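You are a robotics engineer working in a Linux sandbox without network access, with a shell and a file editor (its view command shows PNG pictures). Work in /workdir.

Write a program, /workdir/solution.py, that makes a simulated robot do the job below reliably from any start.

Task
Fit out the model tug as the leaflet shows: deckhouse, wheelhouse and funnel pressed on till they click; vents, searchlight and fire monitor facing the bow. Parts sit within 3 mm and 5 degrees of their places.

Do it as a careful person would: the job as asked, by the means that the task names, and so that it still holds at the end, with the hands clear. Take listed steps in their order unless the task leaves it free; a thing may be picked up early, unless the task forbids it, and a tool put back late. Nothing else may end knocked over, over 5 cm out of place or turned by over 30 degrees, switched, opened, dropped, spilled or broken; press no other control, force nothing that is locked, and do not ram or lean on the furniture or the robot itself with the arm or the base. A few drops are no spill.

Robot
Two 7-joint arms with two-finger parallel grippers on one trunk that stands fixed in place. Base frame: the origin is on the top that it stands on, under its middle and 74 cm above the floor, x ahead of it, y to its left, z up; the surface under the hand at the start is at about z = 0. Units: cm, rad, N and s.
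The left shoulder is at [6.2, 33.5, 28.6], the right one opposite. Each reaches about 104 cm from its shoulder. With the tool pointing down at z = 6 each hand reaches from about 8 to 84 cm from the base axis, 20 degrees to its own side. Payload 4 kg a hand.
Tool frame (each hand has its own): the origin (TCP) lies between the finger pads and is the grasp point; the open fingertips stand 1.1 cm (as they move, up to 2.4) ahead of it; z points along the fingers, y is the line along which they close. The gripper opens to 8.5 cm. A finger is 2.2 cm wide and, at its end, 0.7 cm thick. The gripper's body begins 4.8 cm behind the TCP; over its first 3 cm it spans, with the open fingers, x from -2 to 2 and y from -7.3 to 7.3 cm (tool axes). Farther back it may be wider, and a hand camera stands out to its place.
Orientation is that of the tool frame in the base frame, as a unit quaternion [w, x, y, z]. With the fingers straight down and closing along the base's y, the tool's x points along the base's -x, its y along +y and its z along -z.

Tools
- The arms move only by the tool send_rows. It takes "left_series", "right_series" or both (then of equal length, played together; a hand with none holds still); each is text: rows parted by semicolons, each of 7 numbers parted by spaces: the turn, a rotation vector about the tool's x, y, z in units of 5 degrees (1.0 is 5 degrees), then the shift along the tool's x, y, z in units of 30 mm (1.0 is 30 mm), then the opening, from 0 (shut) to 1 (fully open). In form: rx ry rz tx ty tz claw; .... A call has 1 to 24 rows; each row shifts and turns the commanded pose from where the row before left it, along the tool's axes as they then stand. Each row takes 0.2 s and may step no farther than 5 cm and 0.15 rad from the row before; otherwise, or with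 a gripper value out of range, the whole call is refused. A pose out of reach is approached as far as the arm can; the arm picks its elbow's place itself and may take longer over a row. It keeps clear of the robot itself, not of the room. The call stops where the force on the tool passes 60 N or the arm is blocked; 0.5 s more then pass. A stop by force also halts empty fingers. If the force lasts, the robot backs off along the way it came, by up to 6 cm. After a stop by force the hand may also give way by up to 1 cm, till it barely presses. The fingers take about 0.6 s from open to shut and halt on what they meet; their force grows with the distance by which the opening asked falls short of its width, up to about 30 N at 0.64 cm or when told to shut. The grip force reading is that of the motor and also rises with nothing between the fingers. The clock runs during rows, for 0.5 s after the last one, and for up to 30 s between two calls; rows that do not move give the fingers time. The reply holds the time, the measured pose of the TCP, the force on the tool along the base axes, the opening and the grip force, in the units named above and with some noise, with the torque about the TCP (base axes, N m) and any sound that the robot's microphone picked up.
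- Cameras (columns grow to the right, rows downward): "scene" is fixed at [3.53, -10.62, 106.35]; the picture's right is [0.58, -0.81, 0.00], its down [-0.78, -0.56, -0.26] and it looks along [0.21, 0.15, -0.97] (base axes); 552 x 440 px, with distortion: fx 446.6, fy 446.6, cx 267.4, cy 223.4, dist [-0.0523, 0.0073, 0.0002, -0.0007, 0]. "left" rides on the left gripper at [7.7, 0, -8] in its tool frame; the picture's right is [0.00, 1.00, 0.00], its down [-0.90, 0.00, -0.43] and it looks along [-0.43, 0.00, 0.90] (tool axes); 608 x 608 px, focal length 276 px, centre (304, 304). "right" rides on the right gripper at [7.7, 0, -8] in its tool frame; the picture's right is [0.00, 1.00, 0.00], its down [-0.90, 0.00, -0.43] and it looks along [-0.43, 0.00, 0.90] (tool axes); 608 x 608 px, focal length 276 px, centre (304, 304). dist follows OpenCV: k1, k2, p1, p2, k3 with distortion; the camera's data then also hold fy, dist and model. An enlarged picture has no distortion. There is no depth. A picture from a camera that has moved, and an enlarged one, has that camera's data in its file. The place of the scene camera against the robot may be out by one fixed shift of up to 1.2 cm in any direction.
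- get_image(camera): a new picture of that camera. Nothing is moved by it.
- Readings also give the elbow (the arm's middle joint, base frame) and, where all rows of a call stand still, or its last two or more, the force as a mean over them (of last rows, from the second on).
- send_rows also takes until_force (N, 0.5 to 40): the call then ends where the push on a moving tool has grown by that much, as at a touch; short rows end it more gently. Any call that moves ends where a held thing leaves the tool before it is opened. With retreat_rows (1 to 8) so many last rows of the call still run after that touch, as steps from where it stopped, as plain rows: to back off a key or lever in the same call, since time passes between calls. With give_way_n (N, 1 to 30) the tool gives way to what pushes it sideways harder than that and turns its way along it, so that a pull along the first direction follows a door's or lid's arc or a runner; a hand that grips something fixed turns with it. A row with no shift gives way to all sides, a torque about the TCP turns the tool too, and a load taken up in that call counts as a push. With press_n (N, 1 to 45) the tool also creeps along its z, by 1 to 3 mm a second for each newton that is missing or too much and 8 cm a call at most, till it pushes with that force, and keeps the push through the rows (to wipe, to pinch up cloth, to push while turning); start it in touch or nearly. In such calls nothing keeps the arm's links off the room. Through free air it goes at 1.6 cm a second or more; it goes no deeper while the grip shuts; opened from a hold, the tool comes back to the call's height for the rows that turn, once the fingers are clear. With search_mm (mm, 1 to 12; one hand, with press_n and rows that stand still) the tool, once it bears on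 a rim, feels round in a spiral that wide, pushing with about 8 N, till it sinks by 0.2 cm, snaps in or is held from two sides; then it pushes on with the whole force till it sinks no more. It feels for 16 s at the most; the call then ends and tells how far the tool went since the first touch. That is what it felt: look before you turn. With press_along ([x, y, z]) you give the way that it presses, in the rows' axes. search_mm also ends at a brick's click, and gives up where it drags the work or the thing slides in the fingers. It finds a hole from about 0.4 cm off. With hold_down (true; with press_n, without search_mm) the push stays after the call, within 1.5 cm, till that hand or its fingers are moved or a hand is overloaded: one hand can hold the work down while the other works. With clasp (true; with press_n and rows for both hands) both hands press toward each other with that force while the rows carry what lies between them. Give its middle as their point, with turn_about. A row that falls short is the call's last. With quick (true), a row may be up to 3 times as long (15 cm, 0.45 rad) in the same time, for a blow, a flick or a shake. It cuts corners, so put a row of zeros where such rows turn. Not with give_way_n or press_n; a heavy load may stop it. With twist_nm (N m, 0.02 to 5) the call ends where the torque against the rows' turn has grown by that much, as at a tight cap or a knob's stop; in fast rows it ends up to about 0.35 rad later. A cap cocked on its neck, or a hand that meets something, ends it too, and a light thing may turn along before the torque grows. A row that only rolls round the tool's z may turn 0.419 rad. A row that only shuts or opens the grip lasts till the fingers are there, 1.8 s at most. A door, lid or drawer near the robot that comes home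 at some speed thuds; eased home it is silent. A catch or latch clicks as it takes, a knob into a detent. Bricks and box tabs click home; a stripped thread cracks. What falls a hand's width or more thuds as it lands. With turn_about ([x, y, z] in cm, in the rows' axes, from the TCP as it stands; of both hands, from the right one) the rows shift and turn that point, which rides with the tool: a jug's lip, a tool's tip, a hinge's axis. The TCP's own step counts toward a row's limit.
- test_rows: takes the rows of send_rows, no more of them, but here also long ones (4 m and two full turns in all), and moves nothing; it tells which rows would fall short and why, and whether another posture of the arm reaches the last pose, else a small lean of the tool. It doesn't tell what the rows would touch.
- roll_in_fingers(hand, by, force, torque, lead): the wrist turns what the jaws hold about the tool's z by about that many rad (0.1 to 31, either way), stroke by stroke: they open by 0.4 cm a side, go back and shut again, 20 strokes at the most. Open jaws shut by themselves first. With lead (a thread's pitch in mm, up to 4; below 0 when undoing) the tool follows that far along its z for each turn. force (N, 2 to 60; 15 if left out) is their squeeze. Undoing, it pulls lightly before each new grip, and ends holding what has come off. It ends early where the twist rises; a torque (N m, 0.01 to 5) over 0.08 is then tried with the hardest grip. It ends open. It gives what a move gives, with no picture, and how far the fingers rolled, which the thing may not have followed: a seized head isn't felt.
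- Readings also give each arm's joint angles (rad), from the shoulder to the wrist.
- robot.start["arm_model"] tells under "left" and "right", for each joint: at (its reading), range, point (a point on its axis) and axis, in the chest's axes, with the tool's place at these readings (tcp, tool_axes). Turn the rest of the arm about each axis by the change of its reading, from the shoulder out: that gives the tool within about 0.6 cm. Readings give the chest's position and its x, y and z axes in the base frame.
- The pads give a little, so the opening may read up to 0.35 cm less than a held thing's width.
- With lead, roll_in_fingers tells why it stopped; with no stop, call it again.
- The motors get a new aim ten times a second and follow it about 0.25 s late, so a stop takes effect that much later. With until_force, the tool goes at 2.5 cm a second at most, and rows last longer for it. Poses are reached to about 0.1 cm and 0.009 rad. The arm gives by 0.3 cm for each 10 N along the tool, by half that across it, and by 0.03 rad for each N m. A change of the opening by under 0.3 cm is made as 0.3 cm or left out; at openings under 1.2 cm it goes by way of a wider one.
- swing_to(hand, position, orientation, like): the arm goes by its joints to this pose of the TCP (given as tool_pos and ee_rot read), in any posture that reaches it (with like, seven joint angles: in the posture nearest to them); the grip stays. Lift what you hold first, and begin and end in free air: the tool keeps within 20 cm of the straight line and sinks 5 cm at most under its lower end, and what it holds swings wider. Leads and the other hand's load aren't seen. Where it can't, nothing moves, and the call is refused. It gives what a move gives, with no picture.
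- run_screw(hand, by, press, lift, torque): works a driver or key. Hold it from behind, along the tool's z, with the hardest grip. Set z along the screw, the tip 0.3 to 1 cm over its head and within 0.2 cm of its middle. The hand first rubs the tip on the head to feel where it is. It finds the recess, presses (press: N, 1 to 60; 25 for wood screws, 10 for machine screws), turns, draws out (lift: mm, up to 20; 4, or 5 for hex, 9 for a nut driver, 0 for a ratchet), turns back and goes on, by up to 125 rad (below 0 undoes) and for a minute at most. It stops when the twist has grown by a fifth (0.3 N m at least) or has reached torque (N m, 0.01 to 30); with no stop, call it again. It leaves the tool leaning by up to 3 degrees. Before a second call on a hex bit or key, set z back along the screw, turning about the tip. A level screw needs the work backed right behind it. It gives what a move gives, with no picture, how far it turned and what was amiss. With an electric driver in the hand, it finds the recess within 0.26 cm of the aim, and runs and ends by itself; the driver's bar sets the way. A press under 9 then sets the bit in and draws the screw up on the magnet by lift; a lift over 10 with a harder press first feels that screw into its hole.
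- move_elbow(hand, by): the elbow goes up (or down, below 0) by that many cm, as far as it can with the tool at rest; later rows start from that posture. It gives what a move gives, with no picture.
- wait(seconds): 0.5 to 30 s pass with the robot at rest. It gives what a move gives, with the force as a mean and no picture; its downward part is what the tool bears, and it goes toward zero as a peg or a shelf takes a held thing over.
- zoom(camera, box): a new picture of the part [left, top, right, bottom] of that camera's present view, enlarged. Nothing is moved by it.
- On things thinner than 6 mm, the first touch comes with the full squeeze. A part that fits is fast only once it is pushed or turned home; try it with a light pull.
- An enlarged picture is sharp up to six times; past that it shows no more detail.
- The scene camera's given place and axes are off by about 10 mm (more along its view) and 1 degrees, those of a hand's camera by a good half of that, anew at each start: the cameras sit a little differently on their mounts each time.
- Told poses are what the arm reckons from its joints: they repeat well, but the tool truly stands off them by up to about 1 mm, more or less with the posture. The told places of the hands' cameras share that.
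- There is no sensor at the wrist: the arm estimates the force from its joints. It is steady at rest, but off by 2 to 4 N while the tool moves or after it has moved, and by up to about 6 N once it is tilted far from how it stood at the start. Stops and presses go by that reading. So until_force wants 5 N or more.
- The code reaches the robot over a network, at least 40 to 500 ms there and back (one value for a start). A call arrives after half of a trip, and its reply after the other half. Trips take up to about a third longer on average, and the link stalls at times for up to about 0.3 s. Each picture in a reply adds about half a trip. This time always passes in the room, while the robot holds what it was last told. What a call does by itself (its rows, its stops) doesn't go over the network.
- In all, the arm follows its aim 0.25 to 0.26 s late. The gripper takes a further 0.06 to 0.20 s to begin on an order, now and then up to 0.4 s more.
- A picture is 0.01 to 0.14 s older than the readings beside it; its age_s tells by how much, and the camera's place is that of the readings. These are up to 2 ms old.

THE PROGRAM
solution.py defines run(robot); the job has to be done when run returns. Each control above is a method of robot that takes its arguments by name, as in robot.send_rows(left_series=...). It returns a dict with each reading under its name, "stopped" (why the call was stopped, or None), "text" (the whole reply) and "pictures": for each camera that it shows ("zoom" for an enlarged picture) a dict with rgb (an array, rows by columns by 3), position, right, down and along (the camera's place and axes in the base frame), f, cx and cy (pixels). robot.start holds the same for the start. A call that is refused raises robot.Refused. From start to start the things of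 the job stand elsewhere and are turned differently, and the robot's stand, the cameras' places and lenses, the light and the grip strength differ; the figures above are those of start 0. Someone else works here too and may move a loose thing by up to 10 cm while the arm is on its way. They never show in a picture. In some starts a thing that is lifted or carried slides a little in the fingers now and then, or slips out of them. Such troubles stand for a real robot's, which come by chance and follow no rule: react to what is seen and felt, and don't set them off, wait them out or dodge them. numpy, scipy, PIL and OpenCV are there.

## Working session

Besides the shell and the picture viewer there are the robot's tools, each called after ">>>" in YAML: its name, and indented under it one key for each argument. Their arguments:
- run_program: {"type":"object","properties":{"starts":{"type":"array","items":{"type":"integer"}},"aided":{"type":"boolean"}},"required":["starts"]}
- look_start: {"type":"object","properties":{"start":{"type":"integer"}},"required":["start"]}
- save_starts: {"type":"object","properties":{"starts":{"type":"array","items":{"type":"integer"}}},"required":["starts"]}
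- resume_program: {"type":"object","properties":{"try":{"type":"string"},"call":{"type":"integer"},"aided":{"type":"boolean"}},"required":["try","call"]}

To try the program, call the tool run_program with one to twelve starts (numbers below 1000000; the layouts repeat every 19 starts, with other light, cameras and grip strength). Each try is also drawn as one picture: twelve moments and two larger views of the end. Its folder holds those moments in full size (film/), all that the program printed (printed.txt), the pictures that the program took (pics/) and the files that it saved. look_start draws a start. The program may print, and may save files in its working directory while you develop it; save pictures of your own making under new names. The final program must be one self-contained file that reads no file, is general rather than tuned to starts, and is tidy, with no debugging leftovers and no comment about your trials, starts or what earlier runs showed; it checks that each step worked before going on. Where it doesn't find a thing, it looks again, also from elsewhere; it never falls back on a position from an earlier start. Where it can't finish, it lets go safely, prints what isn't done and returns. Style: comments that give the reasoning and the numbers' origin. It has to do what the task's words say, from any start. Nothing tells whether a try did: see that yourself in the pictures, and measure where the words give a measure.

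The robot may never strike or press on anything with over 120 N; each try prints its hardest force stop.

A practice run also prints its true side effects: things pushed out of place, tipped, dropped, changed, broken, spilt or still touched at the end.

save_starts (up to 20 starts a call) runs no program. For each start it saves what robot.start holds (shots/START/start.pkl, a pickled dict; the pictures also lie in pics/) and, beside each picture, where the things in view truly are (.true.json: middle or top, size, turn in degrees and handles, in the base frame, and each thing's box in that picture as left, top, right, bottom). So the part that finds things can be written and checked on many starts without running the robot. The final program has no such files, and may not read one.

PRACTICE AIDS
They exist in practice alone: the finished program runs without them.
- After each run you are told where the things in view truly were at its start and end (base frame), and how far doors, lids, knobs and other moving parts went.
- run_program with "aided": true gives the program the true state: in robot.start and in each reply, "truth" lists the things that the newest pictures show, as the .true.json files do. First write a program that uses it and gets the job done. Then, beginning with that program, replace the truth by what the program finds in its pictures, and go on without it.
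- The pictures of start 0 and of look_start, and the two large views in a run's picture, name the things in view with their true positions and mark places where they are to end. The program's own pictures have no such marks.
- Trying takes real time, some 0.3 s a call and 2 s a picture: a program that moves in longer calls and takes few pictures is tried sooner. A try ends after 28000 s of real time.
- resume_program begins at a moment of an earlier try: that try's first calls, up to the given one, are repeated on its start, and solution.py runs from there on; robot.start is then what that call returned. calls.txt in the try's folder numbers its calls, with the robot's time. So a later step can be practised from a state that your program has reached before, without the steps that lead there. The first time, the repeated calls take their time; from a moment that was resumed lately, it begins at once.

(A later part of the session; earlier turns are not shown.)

```bash
cd /workdir/dev; ls -la . src; wc -l src/*.py; cat src/10_geometry.py
```

```text
.:
total 3856
drwxr-xr-x 3 agent agent    4096 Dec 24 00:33 .
drwxr-xr-x 8 agent agent    4096 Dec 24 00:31 ..
-rw-r--r-- 1 agent agent    5086 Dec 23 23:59 base0.py
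-rw-r--r-- 1 agent agent    1202 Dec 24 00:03 cal0.py
-rw-r--r-- 1 agent agent   12597 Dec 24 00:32 cal19.pkl
-rw-r--r-- 1 agent agent     743 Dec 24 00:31 cal19.py
-rw-r--r-- 1 agent agent     457 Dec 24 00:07 cal7.pkl
-rw-r--r-- 1 agent agent     457 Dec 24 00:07 cal7b.pkl
-rw-r--r-- 1 agent agent 3817679 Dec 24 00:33 col.pkl
-rw-r--r-- 1 agent agent    1582 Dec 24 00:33 col.py
-rw-r--r-- 1 agent agent    1685 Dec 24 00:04 draw.py
-rw-r--r-- 1 agent agent    2024 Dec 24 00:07 joint.py
-rw-r--r-- 1 agent agent    1819 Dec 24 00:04 meas.py
-rw-r--r-- 1 agent agent     420 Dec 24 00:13 mk.py
-rw-r--r-- 1 agent agent    8331 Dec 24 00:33 models.txt
-rw-r--r-- 1 agent agent    7248 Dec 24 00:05 models0.txt
-rw-r--r-- 1 agent agent     453 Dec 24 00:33 models_head.txt
-rw-r--r-- 1 agent agent     529 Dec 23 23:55 mont.py
-rw-r--r-- 1 agent agent    3834 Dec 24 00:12 opt.py
-rw-r--r-- 1 agent agent    1313 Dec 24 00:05 opt7.py
drwxr-xr-x 2 agent agent    4096 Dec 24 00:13 src
-rw-r--r-- 1 agent agent     469 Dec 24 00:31 sv.py
-rw-r--r-- 1 agent agent     429 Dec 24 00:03 tools.py
-rw-r--r-- 1 agent agent     746 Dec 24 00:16 x_room.py
-rw-r--r-- 1 agent agent    2295 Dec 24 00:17 x_survey.py

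src:
total 52
drwxr-xr-x 2 agent agent  4096 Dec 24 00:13 .
drwxr-xr-x 3 agent agent  4096 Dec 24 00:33 ..
-rw-r--r-- 1 agent agent 10441 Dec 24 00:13 10_geometry.py
-rw-r--r-- 1 agent agent  8455 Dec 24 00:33 20_models.py
-rw-r--r-- 1 agent agent  2003 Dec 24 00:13 25_robot.py
-rw-r--r-- 1 agent agent  6748 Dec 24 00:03 30_view.py
-rw-r--r-- 1 agent agent  6956 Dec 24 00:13 50_arm.py
  224 src/10_geometry.py
  150 src/20_models.py
   38 src/25_robot.py
  126 src/30_view.py
  131 src/50_arm.py
  669 total
from functools import lru_cache

import cv2
import numpy as np
from scipy.spatial import ConvexHull, cKDTree
from scipy.spatial.transform import Rotation

# ---------------------------------------------------------------- poses
# A pose is a 4 x 4 matrix. Lengths are in cm and angles in rad.

X, Y, Z = np.eye(3)
DEG = np.pi / 180
inv, norm = np.linalg.inv, np.linalg.norm


def shift(vector):
    pose = np.eye(4)
    pose[:3, 3] = vector
    return pose


def turn(rotation_vector):
    pose = np.eye(4)
    pose[:3, :3] = cv2.Rodrigues(np.array(rotation_vector, float))[0]
    return pose


def frame(x, y, z, origin=(0, 0, 0)):
    pose = np.eye(4)
    pose[:3] = np.column_stack([x, y, z, origin])
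    return pose


def apply(pose, points):
    return points @ pose[:3, :3].T + pose[:3, 3]


def unit(vectors):
    return vectors / np.maximum(norm(vectors, axis=-1, keepdims=True), 1e-9)


def angle(a, b):
    return float(np.arccos(np.clip(unit(a) @ unit(b), -1, 1)))


def turn_between(first, second):
    """The rotation vector, in base axes, that takes the first pose's axes to the second's."""
    return Rotation.from_matrix(second[:3, :3] @ first[:3, :3].T).as_rotvec()


def tip_onto(a, b):
    """The smallest turn that takes the direction a to the direction b."""
    axis = np.cross(a, b)
    if norm(axis) < 1e-6:
        axis = np.cross(a, X if abs(a[0]) < 0.9 else Y)
    return turn(unit(axis) * angle(a, b))


def about(point, rotation):
    return shift(point) @ rotation @ shift(-np.asarray(point))


def nudged(pose, step, pivot=(0, 0, 0)):
    """The pose shifted by step[:3] and turned by step[3:] about a pivot, all in its own axes."""
    change = turn(step[3:6])
    change[:3, 3] = step[:3] + pivot - change[:3, :3] @ pivot
    return pose @ change


def directions(count):
    """Directions spread evenly over the sphere, on a golden-angle spiral."""
    z = 1 - (2 * np.arange(count) + 1) / count
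    around = np.arange(count) * np.pi * (3 - np.sqrt(5))
    return np.column_stack([np.sqrt(1 - z * z) * np.cos(around), np.sqrt(1 - z * z) * np.sin(around), z])


def grid(*axes):
    return np.stack(np.meshgrid(*axes, indexing="ij"), -1).reshape(-1, len(axes)).astype(float)


# ---------------------------------------------------------------- shapes
# A shape is a union of convex solids, each given by its colour and its corner points.

def box(x, y, z, rounding=0.0):
    """Corner points of a box. A span is (low, high), or one number for +-number."""
    spans = np.array([(-s, s) if np.isscalar(s) else s for s in (x, y, z)], float)
    if not rounding:
        return grid(*spans)
    ball = unit(grid(*[(-1, -0.41, 0, 0.41, 1)] * 3)) * rounding
    return (grid(*(spans + [rounding, -rounding]))[:, None] + ball).reshape(-1, 3)


def turned(profile, at=(0, 0, 0), axis=Z, sides=24):
    """Points of a solid of revolution. The profile lists (radius, distance along the axis)."""
    around = np.arange(sides) * 2 * np.pi / sides
    points = np.array([(r * np.cos(a), r * np.sin(a), h) for r, h in profile for a in around])
    return apply(shift(at) @ tip_onto(Z, np.array(axis, float)), points)


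def rod(start, end, radius, sides=24):
    along = np.subtract(end, start)
    return turned([(radius, 0), (radius, norm(along))], start, along, sides)


def both_sides(solids):
    """The solids together with their mirror images in the plane y = 0."""
    return solids + [(colour, points * [1, -1, 1]) for colour, points in solids]


class Shape:
    """What a thing looks like and what room it takes, in its own frame.

    Solids whose colour is None only take room and hide what is behind them; lines are extra
    polylines along which a picture shows an edge.
    """

    def __init__(self, solids, spacing=0.1, lines=()):
        hulls = [ConvexHull(points) for _, points in solids]
        faces = [np.unique(hull.equations.round(5), axis=0) for hull in hulls]
        self.spacing = spacing
        self.planes = np.vstack(faces).astype(np.float32)
        self.plane_counts = np.array([len(f) for f in faces])
        self.solid_centres = np.array([(hull.min_bound + hull.max_bound) / 2 for hull in hulls])
        self.solid_radii = np.array([norm(hull.points - centre, axis=1).max()
                                     for hull, centre in zip(hulls, self.solid_centres)])
        points = np.vstack([hull.points[hull.vertices] for hull in hulls])
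        self.corners = points[ConvexHull(points).vertices]
        self.centre = (points.min(0) + points.max(0)) / 2
        self.radius = norm(points - self.centre, axis=1).max()

        edges = [self._edge_samples(hull) for hull, (colour, _) in zip(hulls, solids) if colour]
        edges += [self._line_samples(np.array(line[:-1], float), np.array(line[1:], float),
                                     np.zeros((len(line) - 1, 6))) for line in lines]
        edges = np.vstack(edges + [np.zeros((0, 13))])
        self.edges = edges[self.distance(edges[:, :3]) > -0.015]

        skins = [self._skin_samples(hull) for hull in hulls]
        colours = np.repeat([COLOUR_NAMES.index(c) if c else -1 for c, _ in solids], [len(s) for s in skins])
        skin = np.vstack(skins)
        outer = self.distance(skin[:, :3] + 0.01 * skin[:, 3:]) > 0
        self.skin, self.skin_normals, self.skin_colours = skin[outer, :3], skin[outer, 3:], colours[outer]
        cloud = np.vstack([points, self.edges[:, :3], self.skin])
        self.cloud = cloud[np.unique(np.round(cloud / (2 * spacing)), axis=0, return_index=True)[1]]
        self.templates = None

    def _line_samples(self, starts, ends, normals):
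        """Rows of point, tangent, the two faces' normals and the length that the row stands for."""
        lengths = norm(ends - starts, axis=1)
        counts = np.maximum(np.round(lengths / self.spacing), 1).astype(int)
        line = np.repeat(np.arange(len(counts)), counts)
        share = (np.arange(len(line)) - (np.cumsum(counts) - counts)[line] + 0.5) / counts[line]
        along = (ends - starts)[line]
        return np.column_stack([starts[line] + share[:, None] * along, unit(along), normals[line],
                                (lengths / counts)[line]])

    def _edge_samples(self, hull):
        face, corner = np.nonzero(hull.neighbors > np.arange(len(hull.neighbors))[:, None])
        normals = np.hstack([hull.equations[face, :3], hull.equations[hull.neighbors[face, corner], :3]])
        bent = (normals[:, :3] * normals[:, 3:]).sum(1) < 0.99999
        starts, ends = (hull.points[hull.simplices[face, (corner + k) % 3]] for k in (1, 2))
        return self._line_samples(starts[bent], ends[bent], normals[bent])

    def _skin_samples(self, hull):
        """Rows of point and normal, spread evenly over a solid."""
        triangles = hull.points[hull.simplices]
        areas = norm(np.cross(triangles[:, 1] - triangles[:, 0], triangles[:, 2] - triangles[:, 0]), axis=1) / 2
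        count = int(areas.sum() / self.spacing ** 2) + 1
        face = np.searchsorted(np.cumsum(areas), (np.arange(count) + 0.5) / count * areas.sum())
        weights = np.random.default_rng(0).dirichlet([1, 1, 1], count)
        return np.hstack([(triangles[face] * weights[:, :, None]).sum(1), hull.equations[face, :3]])

    def _planes_of(self, chosen):
        counts = self.plane_counts[chosen]
        return self.planes[np.repeat(chosen, self.plane_counts)], np.cumsum(counts) - counts

    def distance(self, points, limit=3.0):
        """How far points lie outside the shape (below 0: inside), up to a limit; never too much."""
        result = np.full(len(points), limit)
        ends = np.cumsum(self.plane_counts)
        for centre, radius, end, count in zip(self.solid_centres, self.solid_radii, ends, self.plane_counts):
            near = np.flatnonzero(((points - centre) ** 2).sum(1) < (radius + limit) ** 2)
            if len(near):
                planes = self.planes[end - count:end]
                result[near] = np.minimum(result[near], (points[near] @ planes[:, :3].T + planes[:, 3]).max(1))
        return result

    def hides(self, points, eye, grow=-0.012):
        """Which points the shape hides from an eye. It is shrunk a little, so as not to hide its own skin."""
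        rays = unit(points - eye)
        centres = self.solid_centres - eye
        miss = (centres ** 2).sum(1) - (rays @ centres.T) ** 2
        near = miss < (self.solid_radii + 2 * max(grow, 0)) ** 2
        hidden, tested = np.zeros(len(points), bool), near.any(1)
        if tested.any():
            planes, firsts = self._planes_of(near.any(0))
            outside = (planes[:, :3] @ eye + planes[:, 3] - grow).astype(np.float32)
            approach = (eye - points[tested]).astype(np.float32) @ planes[:, :3].T + np.float32(1e-12)
            crossing = outside / approach
            enter = np.maximum.reduceat(np.where(approach > 0, crossing, 0), firsts, axis=1)
            leave = np.minimum.reduceat(np.where(approach > 0, 1, crossing), firsts, axis=1)
            hidden[tested] = (np.maximum(enter, 0) < np.minimum(leave, 1)).any(1)
        return hidden

    def outline(self, eye, count):
        """Up to count points on the edges that an eye sees, their tangents, and those edges' length."""
        points, first, second = self.edges[:, :3], self.edges[:, 6:9], self.edges[:, 9:12]
        facing = [((eye - points) * normal).sum(1) >= 0 for normal in (first, second)]
        crease = (first * second).sum(1) < np.cos(38 * DEG)
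        edges = self.edges[(facing[0] != facing[1]) | (crease & facing[0])]
        # Drawn by the length that the eye sees, so that edges seen end-on count for little.
        lengths = np.cumsum(edges[:, 12] * norm(np.cross(edges[:, 3:6], unit(eye - edges[:, :3])), axis=1))
        edges = edges[np.searchsorted(lengths, (np.arange(count) + 0.5) / count * lengths[-1])]
        edges = edges[~self.hides(edges[:, :3], eye)]
        return edges[:, :3], edges[:, 3:6], lengths[-1] * len(edges) / count

    def face(self, eye, count):
        """Up to count points on the skin that an eye sees, and their colours."""
        seen = np.maximum((self.skin_normals * unit(eye - self.skin)).sum(1), 0) * (self.skin_colours >= 0)
        areas = np.cumsum(seen)
        chosen = np.searchsorted(areas, (np.arange(count) + 0.5) / count * areas[-1])
        chosen = chosen[~self.hides(self.skin[chosen], eye)]
        return self.skin[chosen], self.skin_colours[chosen]
```

```bash
cd /workdir/dev; cat src/20_models.py src/25_robot.py
```

```text
# ---------------------------------------------------------------- the kit and what stands round it
# The measures were taken from enlarged pictures. Each part's frame has its origin in the middle of
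# its underside, and x to the bow once the part is fitted.

COLOUR_NAMES = "white grey black brown orange red yellow brass green blue rope deck teak wood".split()
DECK = 6.2  # the deck's height over the table
BOARD = 0.9  # the thickness of the boards


def peg(x, y, z, radius, height, colour="brass"):
    """All pegs end in the same cone."""
    return colour, turned([(radius, 0), (radius, height - 0.24), (radius - 0.11, height)], (x, y, z))


def deckhouse():
    side = [("brown", box((-2.39, -1.51), (2.2, 2.33), (-0.06, 1.98))),
            ("orange", turned([(0.43, 2.2), (0.43, 2.4)], (-0.6, 0, 1.27), Y))]
    for x in (-4.79, -3.39, 0.6, 2, 3.39, 4.79):
        side += [("brass", turned([(0.31, 2.2), (0.31, 2.33)], (x, 0, 1.38), Y, 12)),
                 ("black", turned([(0.2, 2.2), (0.2, 2.35)], (x, 0, 1.4), Y, 12))]
    return [("white", box(5.9, 2.32, (0, 2.4))), ("grey", box(5.89, 2.3, (2.3, 2.4))),
            peg(-4.88, 1.39, 2.4, 0.24, 0.81), peg(-4.88, -1.39, 2.4, 0.25, 0.8), peg(-1.99, 0, 2.4, 0.39, 0.8),
            peg(0.9, 0, 2.4, 0.29, 0.8), peg(2.89, 0, 2.4, 0.34, 0.81), peg(4.88, 0, 2.4, 0.24, 0.81)] + both_sides(side)


def windlass():
    profile = [(0.51, 0.6), (0.27, 0.8), (0.51, 1.01), (0.38, 1.09), (0.17, 1.19), (0.39, 1.5)]
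    side = [("black", turned(pair, (0, 0, 1.49), Y, 12)) for pair in zip(profile, profile[1:])]
    return [("green", box(0.98, 1.48, (0, 0.97))), ("green", box(0.5, 0.4, (0.9, 2.02), 0.24)),
            ("black", rod((0, -0.6, 1.5), (0, 0.6, 1.5), 0.19, 12))] + both_sides(side)


def winch():
    side = [("blue", rod((0, 1.09, 1.9), (0, 1.3, 1.87), 0.9)),
            ("blue", box(0.51, (1.38, 1.72), (0.9, 2.11), 0.16))]
    return [("blue", box(1.28, 1.78, (0, 0.97))), ("rope", rod((0, -1.2, 1.9), (0, 1.2, 1.9), 0.7)),
            ("blue", rod((0, -1.62, 1.9), (0, 1.62, 1.9), 0.19, 12))] + both_sides(side)


def lifeboat():
    # Frames from the middle to one end: y, half beam, and the heights of keel, gunwale and cover.
    frames = [(0, 1.01, 0.61, 1.67, 1.82), (1, 0.89, 0.68, 1.67, 1.87), (1.68, 0.61, 0.88, 1.66, 1.9),
              (2.29, 0.2, 1.07, 1.67, 1.9), (2.5, 0.04, 1.23, 1.66, 2.04)]
    frames += [(-y, *rest) for y, *rest in frames[1:]]
    arc = np.linspace(0, np.pi, 9)
    planking = [(b * np.cos(a), y, g - (g - k) * np.sin(a)) for y, b, k, g, _ in frames for a in arc]
    cover = [(b * np.cos(a), y, g + (c - g) * np.sin(a)) for y, b, _, g, c in frames for a in arc]
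    return [("brown", box(0.68, 1.38, (0, 0.95))), ("orange", np.array(planking)), ("white", np.array(cover))]


def flagstaff():
    return [("white", turned([(0.54, 0), (0.54, 1.3), (0.16, 1.5)])),
            ("white", turned([(0.15, 1.3), (0.12, 5.2)], sides=12)),
            ("white", turned([(0.21, 5.28), (0.11, 5.48)], sides=12)),
            ("blue", box((-1.9, -0.05), 0.03, (3.78, 5.1))), ("white", box((-1.35, -0.65), 0.06, (4.21, 4.7)))]


def vent():
    cowl = [(0.1, -0.6), (0.4, -0.46), (0.6, -0.11), (0.74, 0.68)]
    mouth = {"at": (0, 0, 2.43), "axis": X}
    return [("white", turned([(0.56, 0), (0.58, 0.23)])), ("white", turned([(0.49, 0.05), (0.51, 2.45)])),
            ("white", turned(cowl, **mouth)), ("red", turned([(0.64, 0.6), (0.68, 0.7)], **mouth))]


def funnel():
    return [("yellow", turned([(1.37, 0), (1.33, 0.14), (1.2, 0.45)])), ("yellow", turned([(1.29, 0.05), (1.28, 2.6)])),
            ("blue", turned([(1.29, 2.6), (1.27, 3.41)])), ("black", turned([(1.29, 3.42), (1.34, 4.51)]))]


def wheelhouse():
    side = [("white", box((-1.62, -0.75), (1.8, 1.94), (0.11, 2.14))),
            ("black", box((-0.44, 0.45), (1.8, 1.92), (1.22, 2.1))), ("black", box((0.66, 1.55), (1.8, 1.92), (1.22, 2.1))),
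            ("black", box((1.8, 1.92), (0.69, 1.62), (1.22, 2.09)))]
    return [("brown", box(1.9, 1.9, (0, 2.39), 0.1)), ("black", box((1.8, 1.92), 0.46, (1.2, 2.05))),
            peg(-0.89, 0, 2.4, 0.35, 0.61), peg(0.91, 0, 2.4, 0.25, 0.6)] + both_sides(side)


def roof():
    return [("white", box(2.21, 2.21, (0, 1), 0.23)),
            ("red", box((0.3, 1.22), (2.1, 2.23), (0.2, 0.78))), ("green", box((0.23, 1.21), (-2.22, -2.1), (0.11, 0.78))),
            peg(0.31, 1.19, 1.0, 0.25, 0.81), peg(0.3, -1.21, 1.0, 0.25, 0.81)]


def monitor():
    barrel = {"at": (0, 0, 1.62), "axis": (1, 0, 0.46), "sides": 16}
    return [("red", turned([(0.55, 0), (0.55, 1.02), (0.22, 1.38)])), ("red", rod((0, 0, 1.2), (0, 0, 1.7), 0.28, 12)),
            ("red", turned([(0.35, -0.43), (0.36, 0.39), (0.16, 0.83)], **barrel)),
            ("red", turned([(0.23, 0.45), (0.18, 1.52)], **barrel)),
            ("brass", turned([(0.23, 1.5), (0.15, 1.81)], **barrel))]


def searchlight():
    drum = {"at": (0, 0, 1.81), "axis": X}
    return [("brass", turned([(0.55, 0), (0.54, 1), (0.19, 1.11)])), ("brass", rod((0, 0, 1), (0, 0, 1.4), 0.25, 12)),
            ("brass", turned([(0.29, -0.65), (0.6, -0.39), (0.6, 0.65)], **drum)),
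            ("white", turned([(0.5, 0.55), (0.58, 0.645)], **drum))]


def mast():
    side = [("white", turned([(0.18, 7.3), (0.17, 7.7)], (0, 1.9, 0), sides=12)),
            ("black", rod((0, 1.79, 7.34), (0, 0.09, 9.14), 0.03, 10))]
    return [("yellow", turned([(0.64, 0), (0.64, 2), (0.31, 2.38)])),
            ("yellow", turned([(0.32, 2.2), (0.26, 6), (0.2, 9.58), (0.1, 10.02)], sides=16)),
            ("white", turned([(0.36, 5.61), (0.33, 6.18)], sides=16)),
            ("yellow", rod((0, -2.11, 7.22), (0, 2.11, 7.21), 0.12, 12))] + both_sides(side)


def hull():
    # The rail's outer top edge on the port side, from stern to bow.
    rail = np.array([(-15.02, 0.1, 6.88), (-14.97, 0.9, 6.87), (-14.72, 1.65, 6.93), (-14.3, 2.34, 6.88), (-13.6, 2.91, 6.84),
                     (-12.6, 3.4, 6.83), (-11.2, 3.82, 6.82), (-9.6, 4.07, 6.81), (-7.8, 4.19, 6.79), (-4, 4.21, 6.78),
                     (0, 4.21, 6.88), (3, 4.21, 6.98), (5, 4.13, 7.04), (7, 3.88, 7.14), (8.8, 3.49, 7.26),
                     (10.5, 2.95, 7.38), (11.9, 2.35, 7.47), (13.1, 1.69, 7.56), (14.1, 0.97, 7.63), (14.96, 0.2, 7.69)])
    inward = unit(np.cross(np.gradient(rail, axis=0), Z))
    inner, scupper = rail + 0.21 * inward, (rail + 0.08 * inward) * [1, 1, 0] + DECK * Z
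    strips = np.stack([rail, inner, scupper, scupper - 0.1 * inward], 1)
    side = [(None, strips[i:i + 2].reshape(-1, 3)) for i in range(len(rail) - 1)]
    side += [peg(-11.3, 0.9, DECK, 0.24, 0.71), peg(-7.9, 1.1, DECK, 0.24, 0.7), peg(10.1, 0.7, DECK, 0.24, 0.72)]
    for x, y in ((-8.9, 3.53), (-8.4, 3.56), (7.51, 3.18), (8.01, 3.08)):
        side += [("black", turned([(r, low), (r, high)], (x, y, DECK), sides=12))
                 for r, low, high in ((0.15, 0, 0.6), (0.21, 0.6, 0.68))]
    deck = np.vstack([scupper, scupper * [1, -1, 1]])
    body = np.vstack([deck * [1.005, 1.02, 0.99], deck * [0.97, 1.02, 0.7], deck * [0.8, 0.5, 0.3]])
    solids = [("deck", np.vstack([deck, deck * [0.9, 0.9, 0.9]])), (None, body), (None, box(12.5, 5.0, (0, 1.6))),
              peg(-3.6, 0, DECK, 0.39, 0.85), peg(4.4, 0, DECK, 0.29, 0.86), peg(-13.9, 0, DECK, 0.24, 0.86)] + both_sides(side)
    lines = [rail, inner, rail - 0.11 * Z]
    return solids, lines + [line * [1, -1, 1] for line in lines]


def board(pegs):
    return ([("wood", box(9.97, 10.97, (0, BOARD - 0.02))), ("white", box(3.5, (-10.75, -9.55), (0.8, BOARD)))]
            + [peg(x, y, BOARD, 0.27, 0.7, None) for x, y in pegs])


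def leaflet():
    def on_sheet(*points):
        return [(across, -9.65 + 0.579 * up, 0.816 * up) for across, up in points]

    sheet = np.array(on_sheet((-21, 0.3), (21, 0.3), (21, 31.8), (-21, 31.8)))
    ruling = [on_sheet((x, 1.2), (x, 27.8)) for x in (-20, -12, -4, 4, 12, 20)]
    ruling += [on_sheet((-20, up), (20, up)) for up in (1.2, 9.6, 18.7, 27.8)]
    stand = np.vstack([box(20.8, 9, (0, 0)), box(20.8, (3, 3), (15, 15))])
    return [("white", np.vstack([sheet, sheet + (0, 0.4, -0.25)])), (None, stand)], ruling


def basket():
    arc = (np.arange(20) + 0.5) * np.pi / 10
    rim = np.column_stack([np.sign(np.cos(arc)) * 19 + 3.5 * np.cos(arc), np.sign(np.sin(arc)) * 10.7 + 3.5 * np.sin(arc),
                           np.full(20, 8.6)])
    return [("white", np.vstack([rim, rim * [0.97, 0.95, 0]]))]
# ---------------------------------------------------------------- the robot's own shape

# The hand camera in the tool frame, as the robot's description gives it.
MOUNT = frame(Y, unit(np.array([-0.902, 0, -0.431])), unit(np.array([-0.431, 0, 0.902])), (7.7, 0, -8))
DOWN = frame(-X, Y, -Z)
FULLY_OPEN = 8.5


def fingertip(opening):
    """How far the fingertips stand ahead of the TCP: they swing on 5.7 cm links, from 2.4 to 1.1 cm."""
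    return np.sqrt(5.7 ** 2 - (opening / 2 - 0.63) ** 2) - 3.3


def gripper(opening):
    return _gripper(round(float(opening), 1))


@lru_cache(None)
def _gripper(opening):
    """The hand in the tool frame, from its description and as the other hand's camera shows it."""
    y, z = opening / 2, fingertip(opening)
    swing = opening / FULLY_OPEN
    knuckle = box(1.45, (y, y + 3.2), (z - 5.9, z - 4.3))
    elbow = box(1.6, (4.0, 6.2 + 1.1 * swing), (-7.3 - 2.1 * swing, -6.0 - 2.1 * swing))
    finger = [box(1.1, (y, y + 0.7), (z - 3.8, z)), box(0.8, (y + 0.6, y + 1.32), (z - 4.4, z - 0.6)),
              np.vstack([knuckle, box(1.4, (y, y + 1.4), (z - 4.3, z - 3.7))]), np.vstack([knuckle, elbow]),
              np.vstack([box(2.0, (y, y + 1.4), (z - 6, z - 5.5)), box(2.0, (0.6, 2.0), (-8.5, -7.5))])]
    body = [np.vstack([box(1.5, 1.8, (-5, -4.8)), box(2.0, 4.4, (-11, -7.5))]), rod((0, 0, -9.8), (0, 0, -26), 4.3, 12),
            box((-6.0, -3.0), 2.1, (-12.5, -8.0)), box((3.5, 9.4), 4.8, (-17.5, -13.2)),
            apply(MOUNT, box(1.6, 1.6, (-3.2, -0.2)))]
    return Shape(both_sides([(None, points) for points in finger]) + [(None, points) for points in body], 0.5)


def trunk():
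    """The post between the arms and the arms' feet, in the base frame."""
    solids = [rod((-2, 0, 0), (-2, 0, 7), 5.3, 12), box((-12, 6.4), 2.9, (6.5, 11.2)), rod((-2, 0, 10), (-8, 0, 60), 2.3, 12),
              rod((6, 33, 0), (6, 33, 34), 5.5, 12), rod((6, -33, 0), (6, -33, 34), 5.5, 12)]
    return Shape([(None, points) for points in solids], 0.5)
```

```bash
cd /workdir/dev; cat src/30_view.py src/50_arm.py
```

```text
# ---------------------------------------------------------------- pictures

# Lightness and two colour differences. The latter weigh more, since shadows hardly change them.
OPPONENT = np.array([[0.33, 0.34, 0.33], [0.8, -0.8, 0], [0.35, 0.35, -0.7]], np.float32)


class View:
    """A picture of a hand camera, with what is known to stand in it."""

    def __init__(self, picture, mount_error=np.eye(4)):
        self.rgb = np.asarray(picture["rgb"], np.float32)
        self.f = picture["f"]
        # The told centre counts from the picture's corner, an array from its first pixel's middle.
        self.centre = np.array([picture["cx"], picture["cy"]]) - 0.5
        along = unit(np.array(picture["along"], float))
        right = unit(np.cross(picture["down"], along))
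        self.told = frame(right, np.cross(along, right), along, picture["position"])
        self.camera = self.told @ mount_error
        self.screens = []  # (shape, pose) of what may hide other things
        self._slopes, self.maps = {}, {}

    def pixels(self, points):
        """Columns and rows of points that are given in the camera's frame."""
        return self.centre + self.f * points[..., :2] / np.maximum(points[..., 2:], 0.5)

    def project(self, points):
        return self.pixels(apply(inv(self.camera), points))

    def shows(self, points, apart_from=None):
        """Which points of the base frame are in the picture and behind none of its screens."""
        pixels = self.project(points)
        shown = ((pixels > 3) & (pixels < np.array(self.rgb.shape[1::-1]) - 4)).all(1)
        for shape, pose in self.screens:
            if shape is not apart_from and shown.any():
                back = inv(pose)
                shown[shown] = ~shape.hides(apply(back, points[shown]), apply(back, self.camera[:3, 3]), -0.06)
        return shown

    def slopes(self, blur):
        """Slopes of the opponent channels along columns and rows, scaled to a step's height, and the lightness."""
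        if blur not in self._slopes:
            smooth = cv2.GaussianBlur(self.rgb @ OPPONENT.T, (0, 0), blur)
            scale = np.hypot(blur, 1) * np.sqrt(2 * np.pi) / 8
            self._slopes[blur] = (cv2.Sobel(smooth, -1, 1, 0, scale=scale), cv2.Sobel(smooth, -1, 0, 1, scale=scale),
                                  smooth[..., 0].copy())
        return self._slopes[blur]


def sample(image, pixels):
    return cv2.remap(image, pixels.astype(np.float32), None, cv2.INTER_LINEAR, borderMode=cv2.BORDER_REPLICATE)


class EdgeMatch:
    """The edges that a picture has across a shape's outline, within a reach (cm) of it."""

    def __init__(self, shape, view, in_camera, reach, count=300):
        points, tangents, length = shape.outline(inv(in_camera)[:3, 3], count)
        shown = view.shows(apply(view.camera @ in_camera, points), shape)
        self.view, self.points = view, points[shown]
        self.share = shown.sum() / max(len(shown), 1)
        self.length = length * self.share
        if not self.length:
            return
        seen = apply(in_camera, self.points)
        self.origins = view.pixels(seen)
        along = unit(view.pixels(seen + 0.01 * tangents[shown] @ in_camera[:3, :3].T) - self.origins)
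        self.normals = along[:, ::-1] * [1, -1]
        self.scale = view.f / max(np.median(seen[:, 2]), 1)  # pixels in a cm
        self.reach = max(reach * self.scale, 4)
        blur = min((1, 2, 3.5), key=lambda b: abs(b - self.reach / 12))
        steps = np.linspace(-self.reach, self.reach, 2 * int(np.clip(1.5 * self.reach / blur, 8, 30)) + 1)
        lines = self.origins[:, None] + steps[:, None] * self.normals[:, None]
        by_column, by_row, light = (sample(image, lines) for image in view.slopes(blur))
        across, lengthwise = (norm(by_column * d[:, None, :1] + by_row * d[:, None, 1:], axis=2)
                              for d in (self.normals, along))
        before, here, after = across[:, :-2], across[:, 1:-1], across[:, 2:]
        # An edge counts where it runs the outline's way; a step of 8 % of the lightness counts half.
        contrast = (np.maximum(across ** 2 - 5 * lengthwise ** 2, 0) / (0.08 * (light + 20)) ** 2)[:, 1:-1]
        strength = contrast / (1 + contrast) * ((here > before) & (here >= after))
        strength *= np.sqrt(here / (across.max(1, keepdims=True) + 1e-6))
        places = steps[1:-1] + (steps[1] - steps[0]) * (after - before) / np.maximum(2 * (2 * here - before - after), 1e-6)
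        best = np.argsort(-strength, axis=1)[:, :3]
        self.strengths = np.take_along_axis(strength, best, 1)
        self.places = np.take_along_axis(places, best, 1) * (self.strengths > 0)

    def offsets(self, in_camera):
        """How far, in pixels, the outline's points have gone along their normals in another pose."""
        return ((self.view.pixels(apply(in_camera, self.points)) - self.origins) * self.normals).sum(1)

    def pull(self, offsets, width):
        """For each point: the way to the edges within about a width (pixels), and how much is there."""
        gaps = self.places - offsets[:, None]
        weights = self.strengths * np.exp(-0.5 * (gaps / width) ** 2)
        return (weights * gaps).sum(1) / (weights.sum(1) + 1e-9), weights.sum(1)


def fit(pairs, place, spread, reaches, count=300):
    """Find the numbers x that lay shapes' outlines on the pictures' edges.

    pairs lists (shape, view); place(x) gives each shape's pose in its view's camera; spread
    tells how far each number is expected to be from 0. The search narrows through reaches (cm).
    """
    spread = np.asarray(spread, float)
    x = np.zeros(len(spread))
    for reach in reaches:
        poses = place(x)
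        tried = [place(x + 1e-4 * step) for step in np.eye(len(x))]
        matches = []
        for i, (shape, view) in enumerate(pairs):
            match = EdgeMatch(shape, view, poses[i], reach, count)
            if match.length:
                matches.append((match, np.column_stack([match.offsets(t[i]) for t in tried]) / 1e-4))
        change = np.zeros(len(x))
        for narrowing in (0.6, 0.5, 0.4, 0.3, 0.25, 0.2):
            normal, right = np.diag(spread ** -2), -(x + change) / spread ** 2
            for match, slopes in matches:
                gaps, found = match.pull(slopes @ change, narrowing * match.reach)
                # Neighbouring points err together: a whole outline counts as 100 measurements.
                weights = found / (found + 0.3) * 100 / count / (narrowing * match.reach) ** 2
                normal = normal + slopes.T @ (slopes * weights[:, None])
                right = right + slopes.T @ (weights * gaps)
            change += np.linalg.solve(normal, right)
        x = x + change
    return x


# ---------------------------------------------------------------- arms

class Setback(Exception):
    """A step did not work."""


def wrapped(angles):
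    return (angles + np.pi) % (2 * np.pi) - np.pi


def between(first, second, share):
    pose = turn(share * turn_between(first, second)) @ first
    pose[:3, 3] = first[:3, 3] + share * (second[:3, 3] - first[:3, 3])
    return pose


def steps_along(poses, length, swing):
    """The poses after the first, with more between them so that no step is longer or turns more than given."""
    steps = []
    for first, second in zip(poses, poses[1:]):
        count = max(norm(second[:3, 3] - first[:3, 3]) / length, norm(turn_between(first, second)) / swing, 1)
        steps += [between(first, second, share) for share in np.linspace(0, 1, int(np.ceil(count)) + 1)[1:]]
    return steps


def stitched(tiles):
    """One picture from overlapping enlargements of one view. Each has its own exposure."""
    centres = np.array([(tile["cx"], tile["cy"]) for tile in tiles])
    corners = centres.max(0) - centres
    side = len(tiles[0]["rgb"])
    size = tuple(int(n) + side for n in corners.max(0))
    ramp = np.minimum(np.arange(1, side + 1), np.arange(side, 0, -1)).astype(np.float32)
    total, weights = np.zeros((size[1], size[0], 3), np.float32), np.full((size[1], size[0], 1), 1e-9, np.float32)
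    for tile, corner in zip(tiles, corners):
        move = np.column_stack([np.eye(2), corner])
        rgb = cv2.warpAffine(np.asarray(tile["rgb"], np.float32), move, size, borderMode=cv2.BORDER_REPLICATE)
        weight = cv2.warpAffine(np.outer(ramp, ramp), move, size)[..., None]
        shared = (np.minimum(weight, weights) > 1)[..., 0]
        if shared.any():
            rgb *= (total[shared] / weights[shared]).sum(0) / (rgb[shared].sum(0) + 1)
        total += rgb * weight
        weights += weight
    return dict(tiles[0], rgb=total / weights, cx=centres[:, 0].max(), cy=centres[:, 1].max())


class Arm:
    UPPER_ARM, FOREARM, HAND = 42.1, 31.4, 31.0  # between the joints of the robot's arm model

    def __init__(self, robot, side):
        self.robot, self.side = robot, side
        self.sign = 1 if side == "left" else -1
        joints = np.array(robot.start["arm_model"][side]["point"]) + robot.start["chest position"]
        self.shoulder = np.append(joints[0, :2], joints[1, 2])
        self.lens = robot.start["pictures"][side]
        self.mount_error = np.eye(4)
        self.bias = np.zeros(3)  # by which the told place of the camera disagrees with that of the tool
        self.read(robot.start)
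        self.aim, self.opening = self.pose, min(self.width, FULLY_OPEN)

    def read(self, reply):
        self.reply = reply
        self.pose = shift(reply[self.side + "_tool_pos"] + self.bias)
        self.pose[:3, :3] = Rotation.from_quat(np.roll(reply[self.side + "_ee_rot"], -1)).as_matrix()
        self.width = reply[self.side + "_grip_width"]
        self.force = np.array(reply[self.side + "_ft_force"])
        self.joints = np.array(reply[self.side + "_joint angles"])

    def wrist(self, pose):
        return pose[:3, 3] - self.HAND * pose[:3, 2] - self.shoulder

    def posture(self, pose):
        """The joint angles for a pose, with the elbow straight above the line from shoulder to wrist."""
        x, y, z = self.wrist(pose)
        upper, fore = self.UPPER_ARM, self.FOREARM
        elbow = np.arccos(np.clip((x * x + y * y + z * z - upper ** 2 - fore ** 2) / (2 * upper * fore), -1, 1))
        lean = np.arctan2(np.hypot(x, y), z) - np.arctan2(fore * np.sin(elbow), upper + fore * np.cos(elbow))
        heading = np.arctan2(y, x)
        hand = turn(-Y * (lean + elbow)) @ turn(-Z * heading) @ pose
        way = np.arctan2(hand[1, 2], hand[0, 2])
        twist = wrapped(2 * way) / 2  # the wrist bends to both sides
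        bend = np.arccos(np.clip(hand[2, 2], -1, 1)) * np.cos(way - twist)
        roll = np.arctan2(hand[0, 1] - hand[1, 0], -hand[0, 0] - hand[1, 1])
        return np.array([-heading, lean, 0, elbow, twist, bend, roll - twist]) * ([self.sign, 1] * 4)[:7]

    def series(self, poses):
        """The rows, as the robot takes them, that lead from the commanded pose through these poses."""
        rows = []
        for before, pose in zip([self.aim] + poses, poses):
            step = inv(before) @ pose
            row = [*turn_between(np.eye(4), step) / (5 * DEG), *step[:3, 3] / 3, self.opening / FULLY_OPEN]
            rows.append(" ".join(f"{number:.5f}" for number in row))
        return {self.side + "_series": "; ".join(rows)}

    def reaches(self, poses):
        return "fall short" not in self.robot.test_rows(**self.series(poses))["text"]

    def go(self, poses, speed=20.0, rest=0, **feeling):
        """Go straight from pose to pose (cm/s) and rest for some rows. Tells whether nothing stopped that."""
        steps = steps_along([self.aim] + poses, 0.2 * speed, min(0.14, 0.012 * speed))
        steps += ([self.aim] + steps)[-1:] * rest
        for first in range(0, len(steps), 24):
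            self.read(self.robot.send_rows(**self.series(steps[first:first + 24]), **feeling))
            if self.reply["stopped"] or "press_n" in feeling:
                self.aim = self.pose
                return False
            self.aim = steps[first:first + 24][-1]
        return True

    def swing(self, pose):
        """Go by the joints, into the posture with the elbow up, where it is clear of the room."""
        quaternion = np.roll(Rotation.from_matrix(pose[:3, :3]).as_quat(), 1)
        self.read(self.robot.swing_to(hand=self.side, position=(pose[:3, 3] - self.bias).tolist(),
                                      orientation=quaternion.tolist(), like=self.posture(pose).clip(-3, 3).tolist()))
        self.aim = self.pose

    def look(self, points, detail=0.0):
        """A view of the region round some points: one enlargement, or several for a detail in pixels per cm."""
        seen = apply(inv(self.pose @ MOUNT @ self.mount_error), points)
        full = len(self.lens["rgb"])
        pixels = np.clip(full / 2 + self.lens["f"] * seen[:, :2] / np.maximum(seen[:, 2:], 1), 0, full)
        low, high = pixels.min(0), pixels.max(0)
        side = min((high - low).max() + 1, full * self.lens["f"] / max(seen[:, 2].mean() * detail, 1))
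        side = int(np.clip(side, full / 6 + 1, full))  # sharp up to six times
        counts = np.ceil(np.maximum(high - low - side, 0) / (0.92 * side)).astype(int) + 1
        slack = np.maximum(side - (high - low), 0) / 2
        corners = grid(*map(np.linspace, low - slack, high + slack - side, counts)).clip(0, full - side).astype(int)
        tiles = [self.robot.zoom(camera=self.side, box=[left, top, left + side, top + side])["pictures"]["zoom"]
                 for left, top in corners.tolist()]
        view = View(stitched(tiles), self.mount_error)
        view.hand = (gripper(self.width), view.told @ inv(MOUNT))
        return view
```

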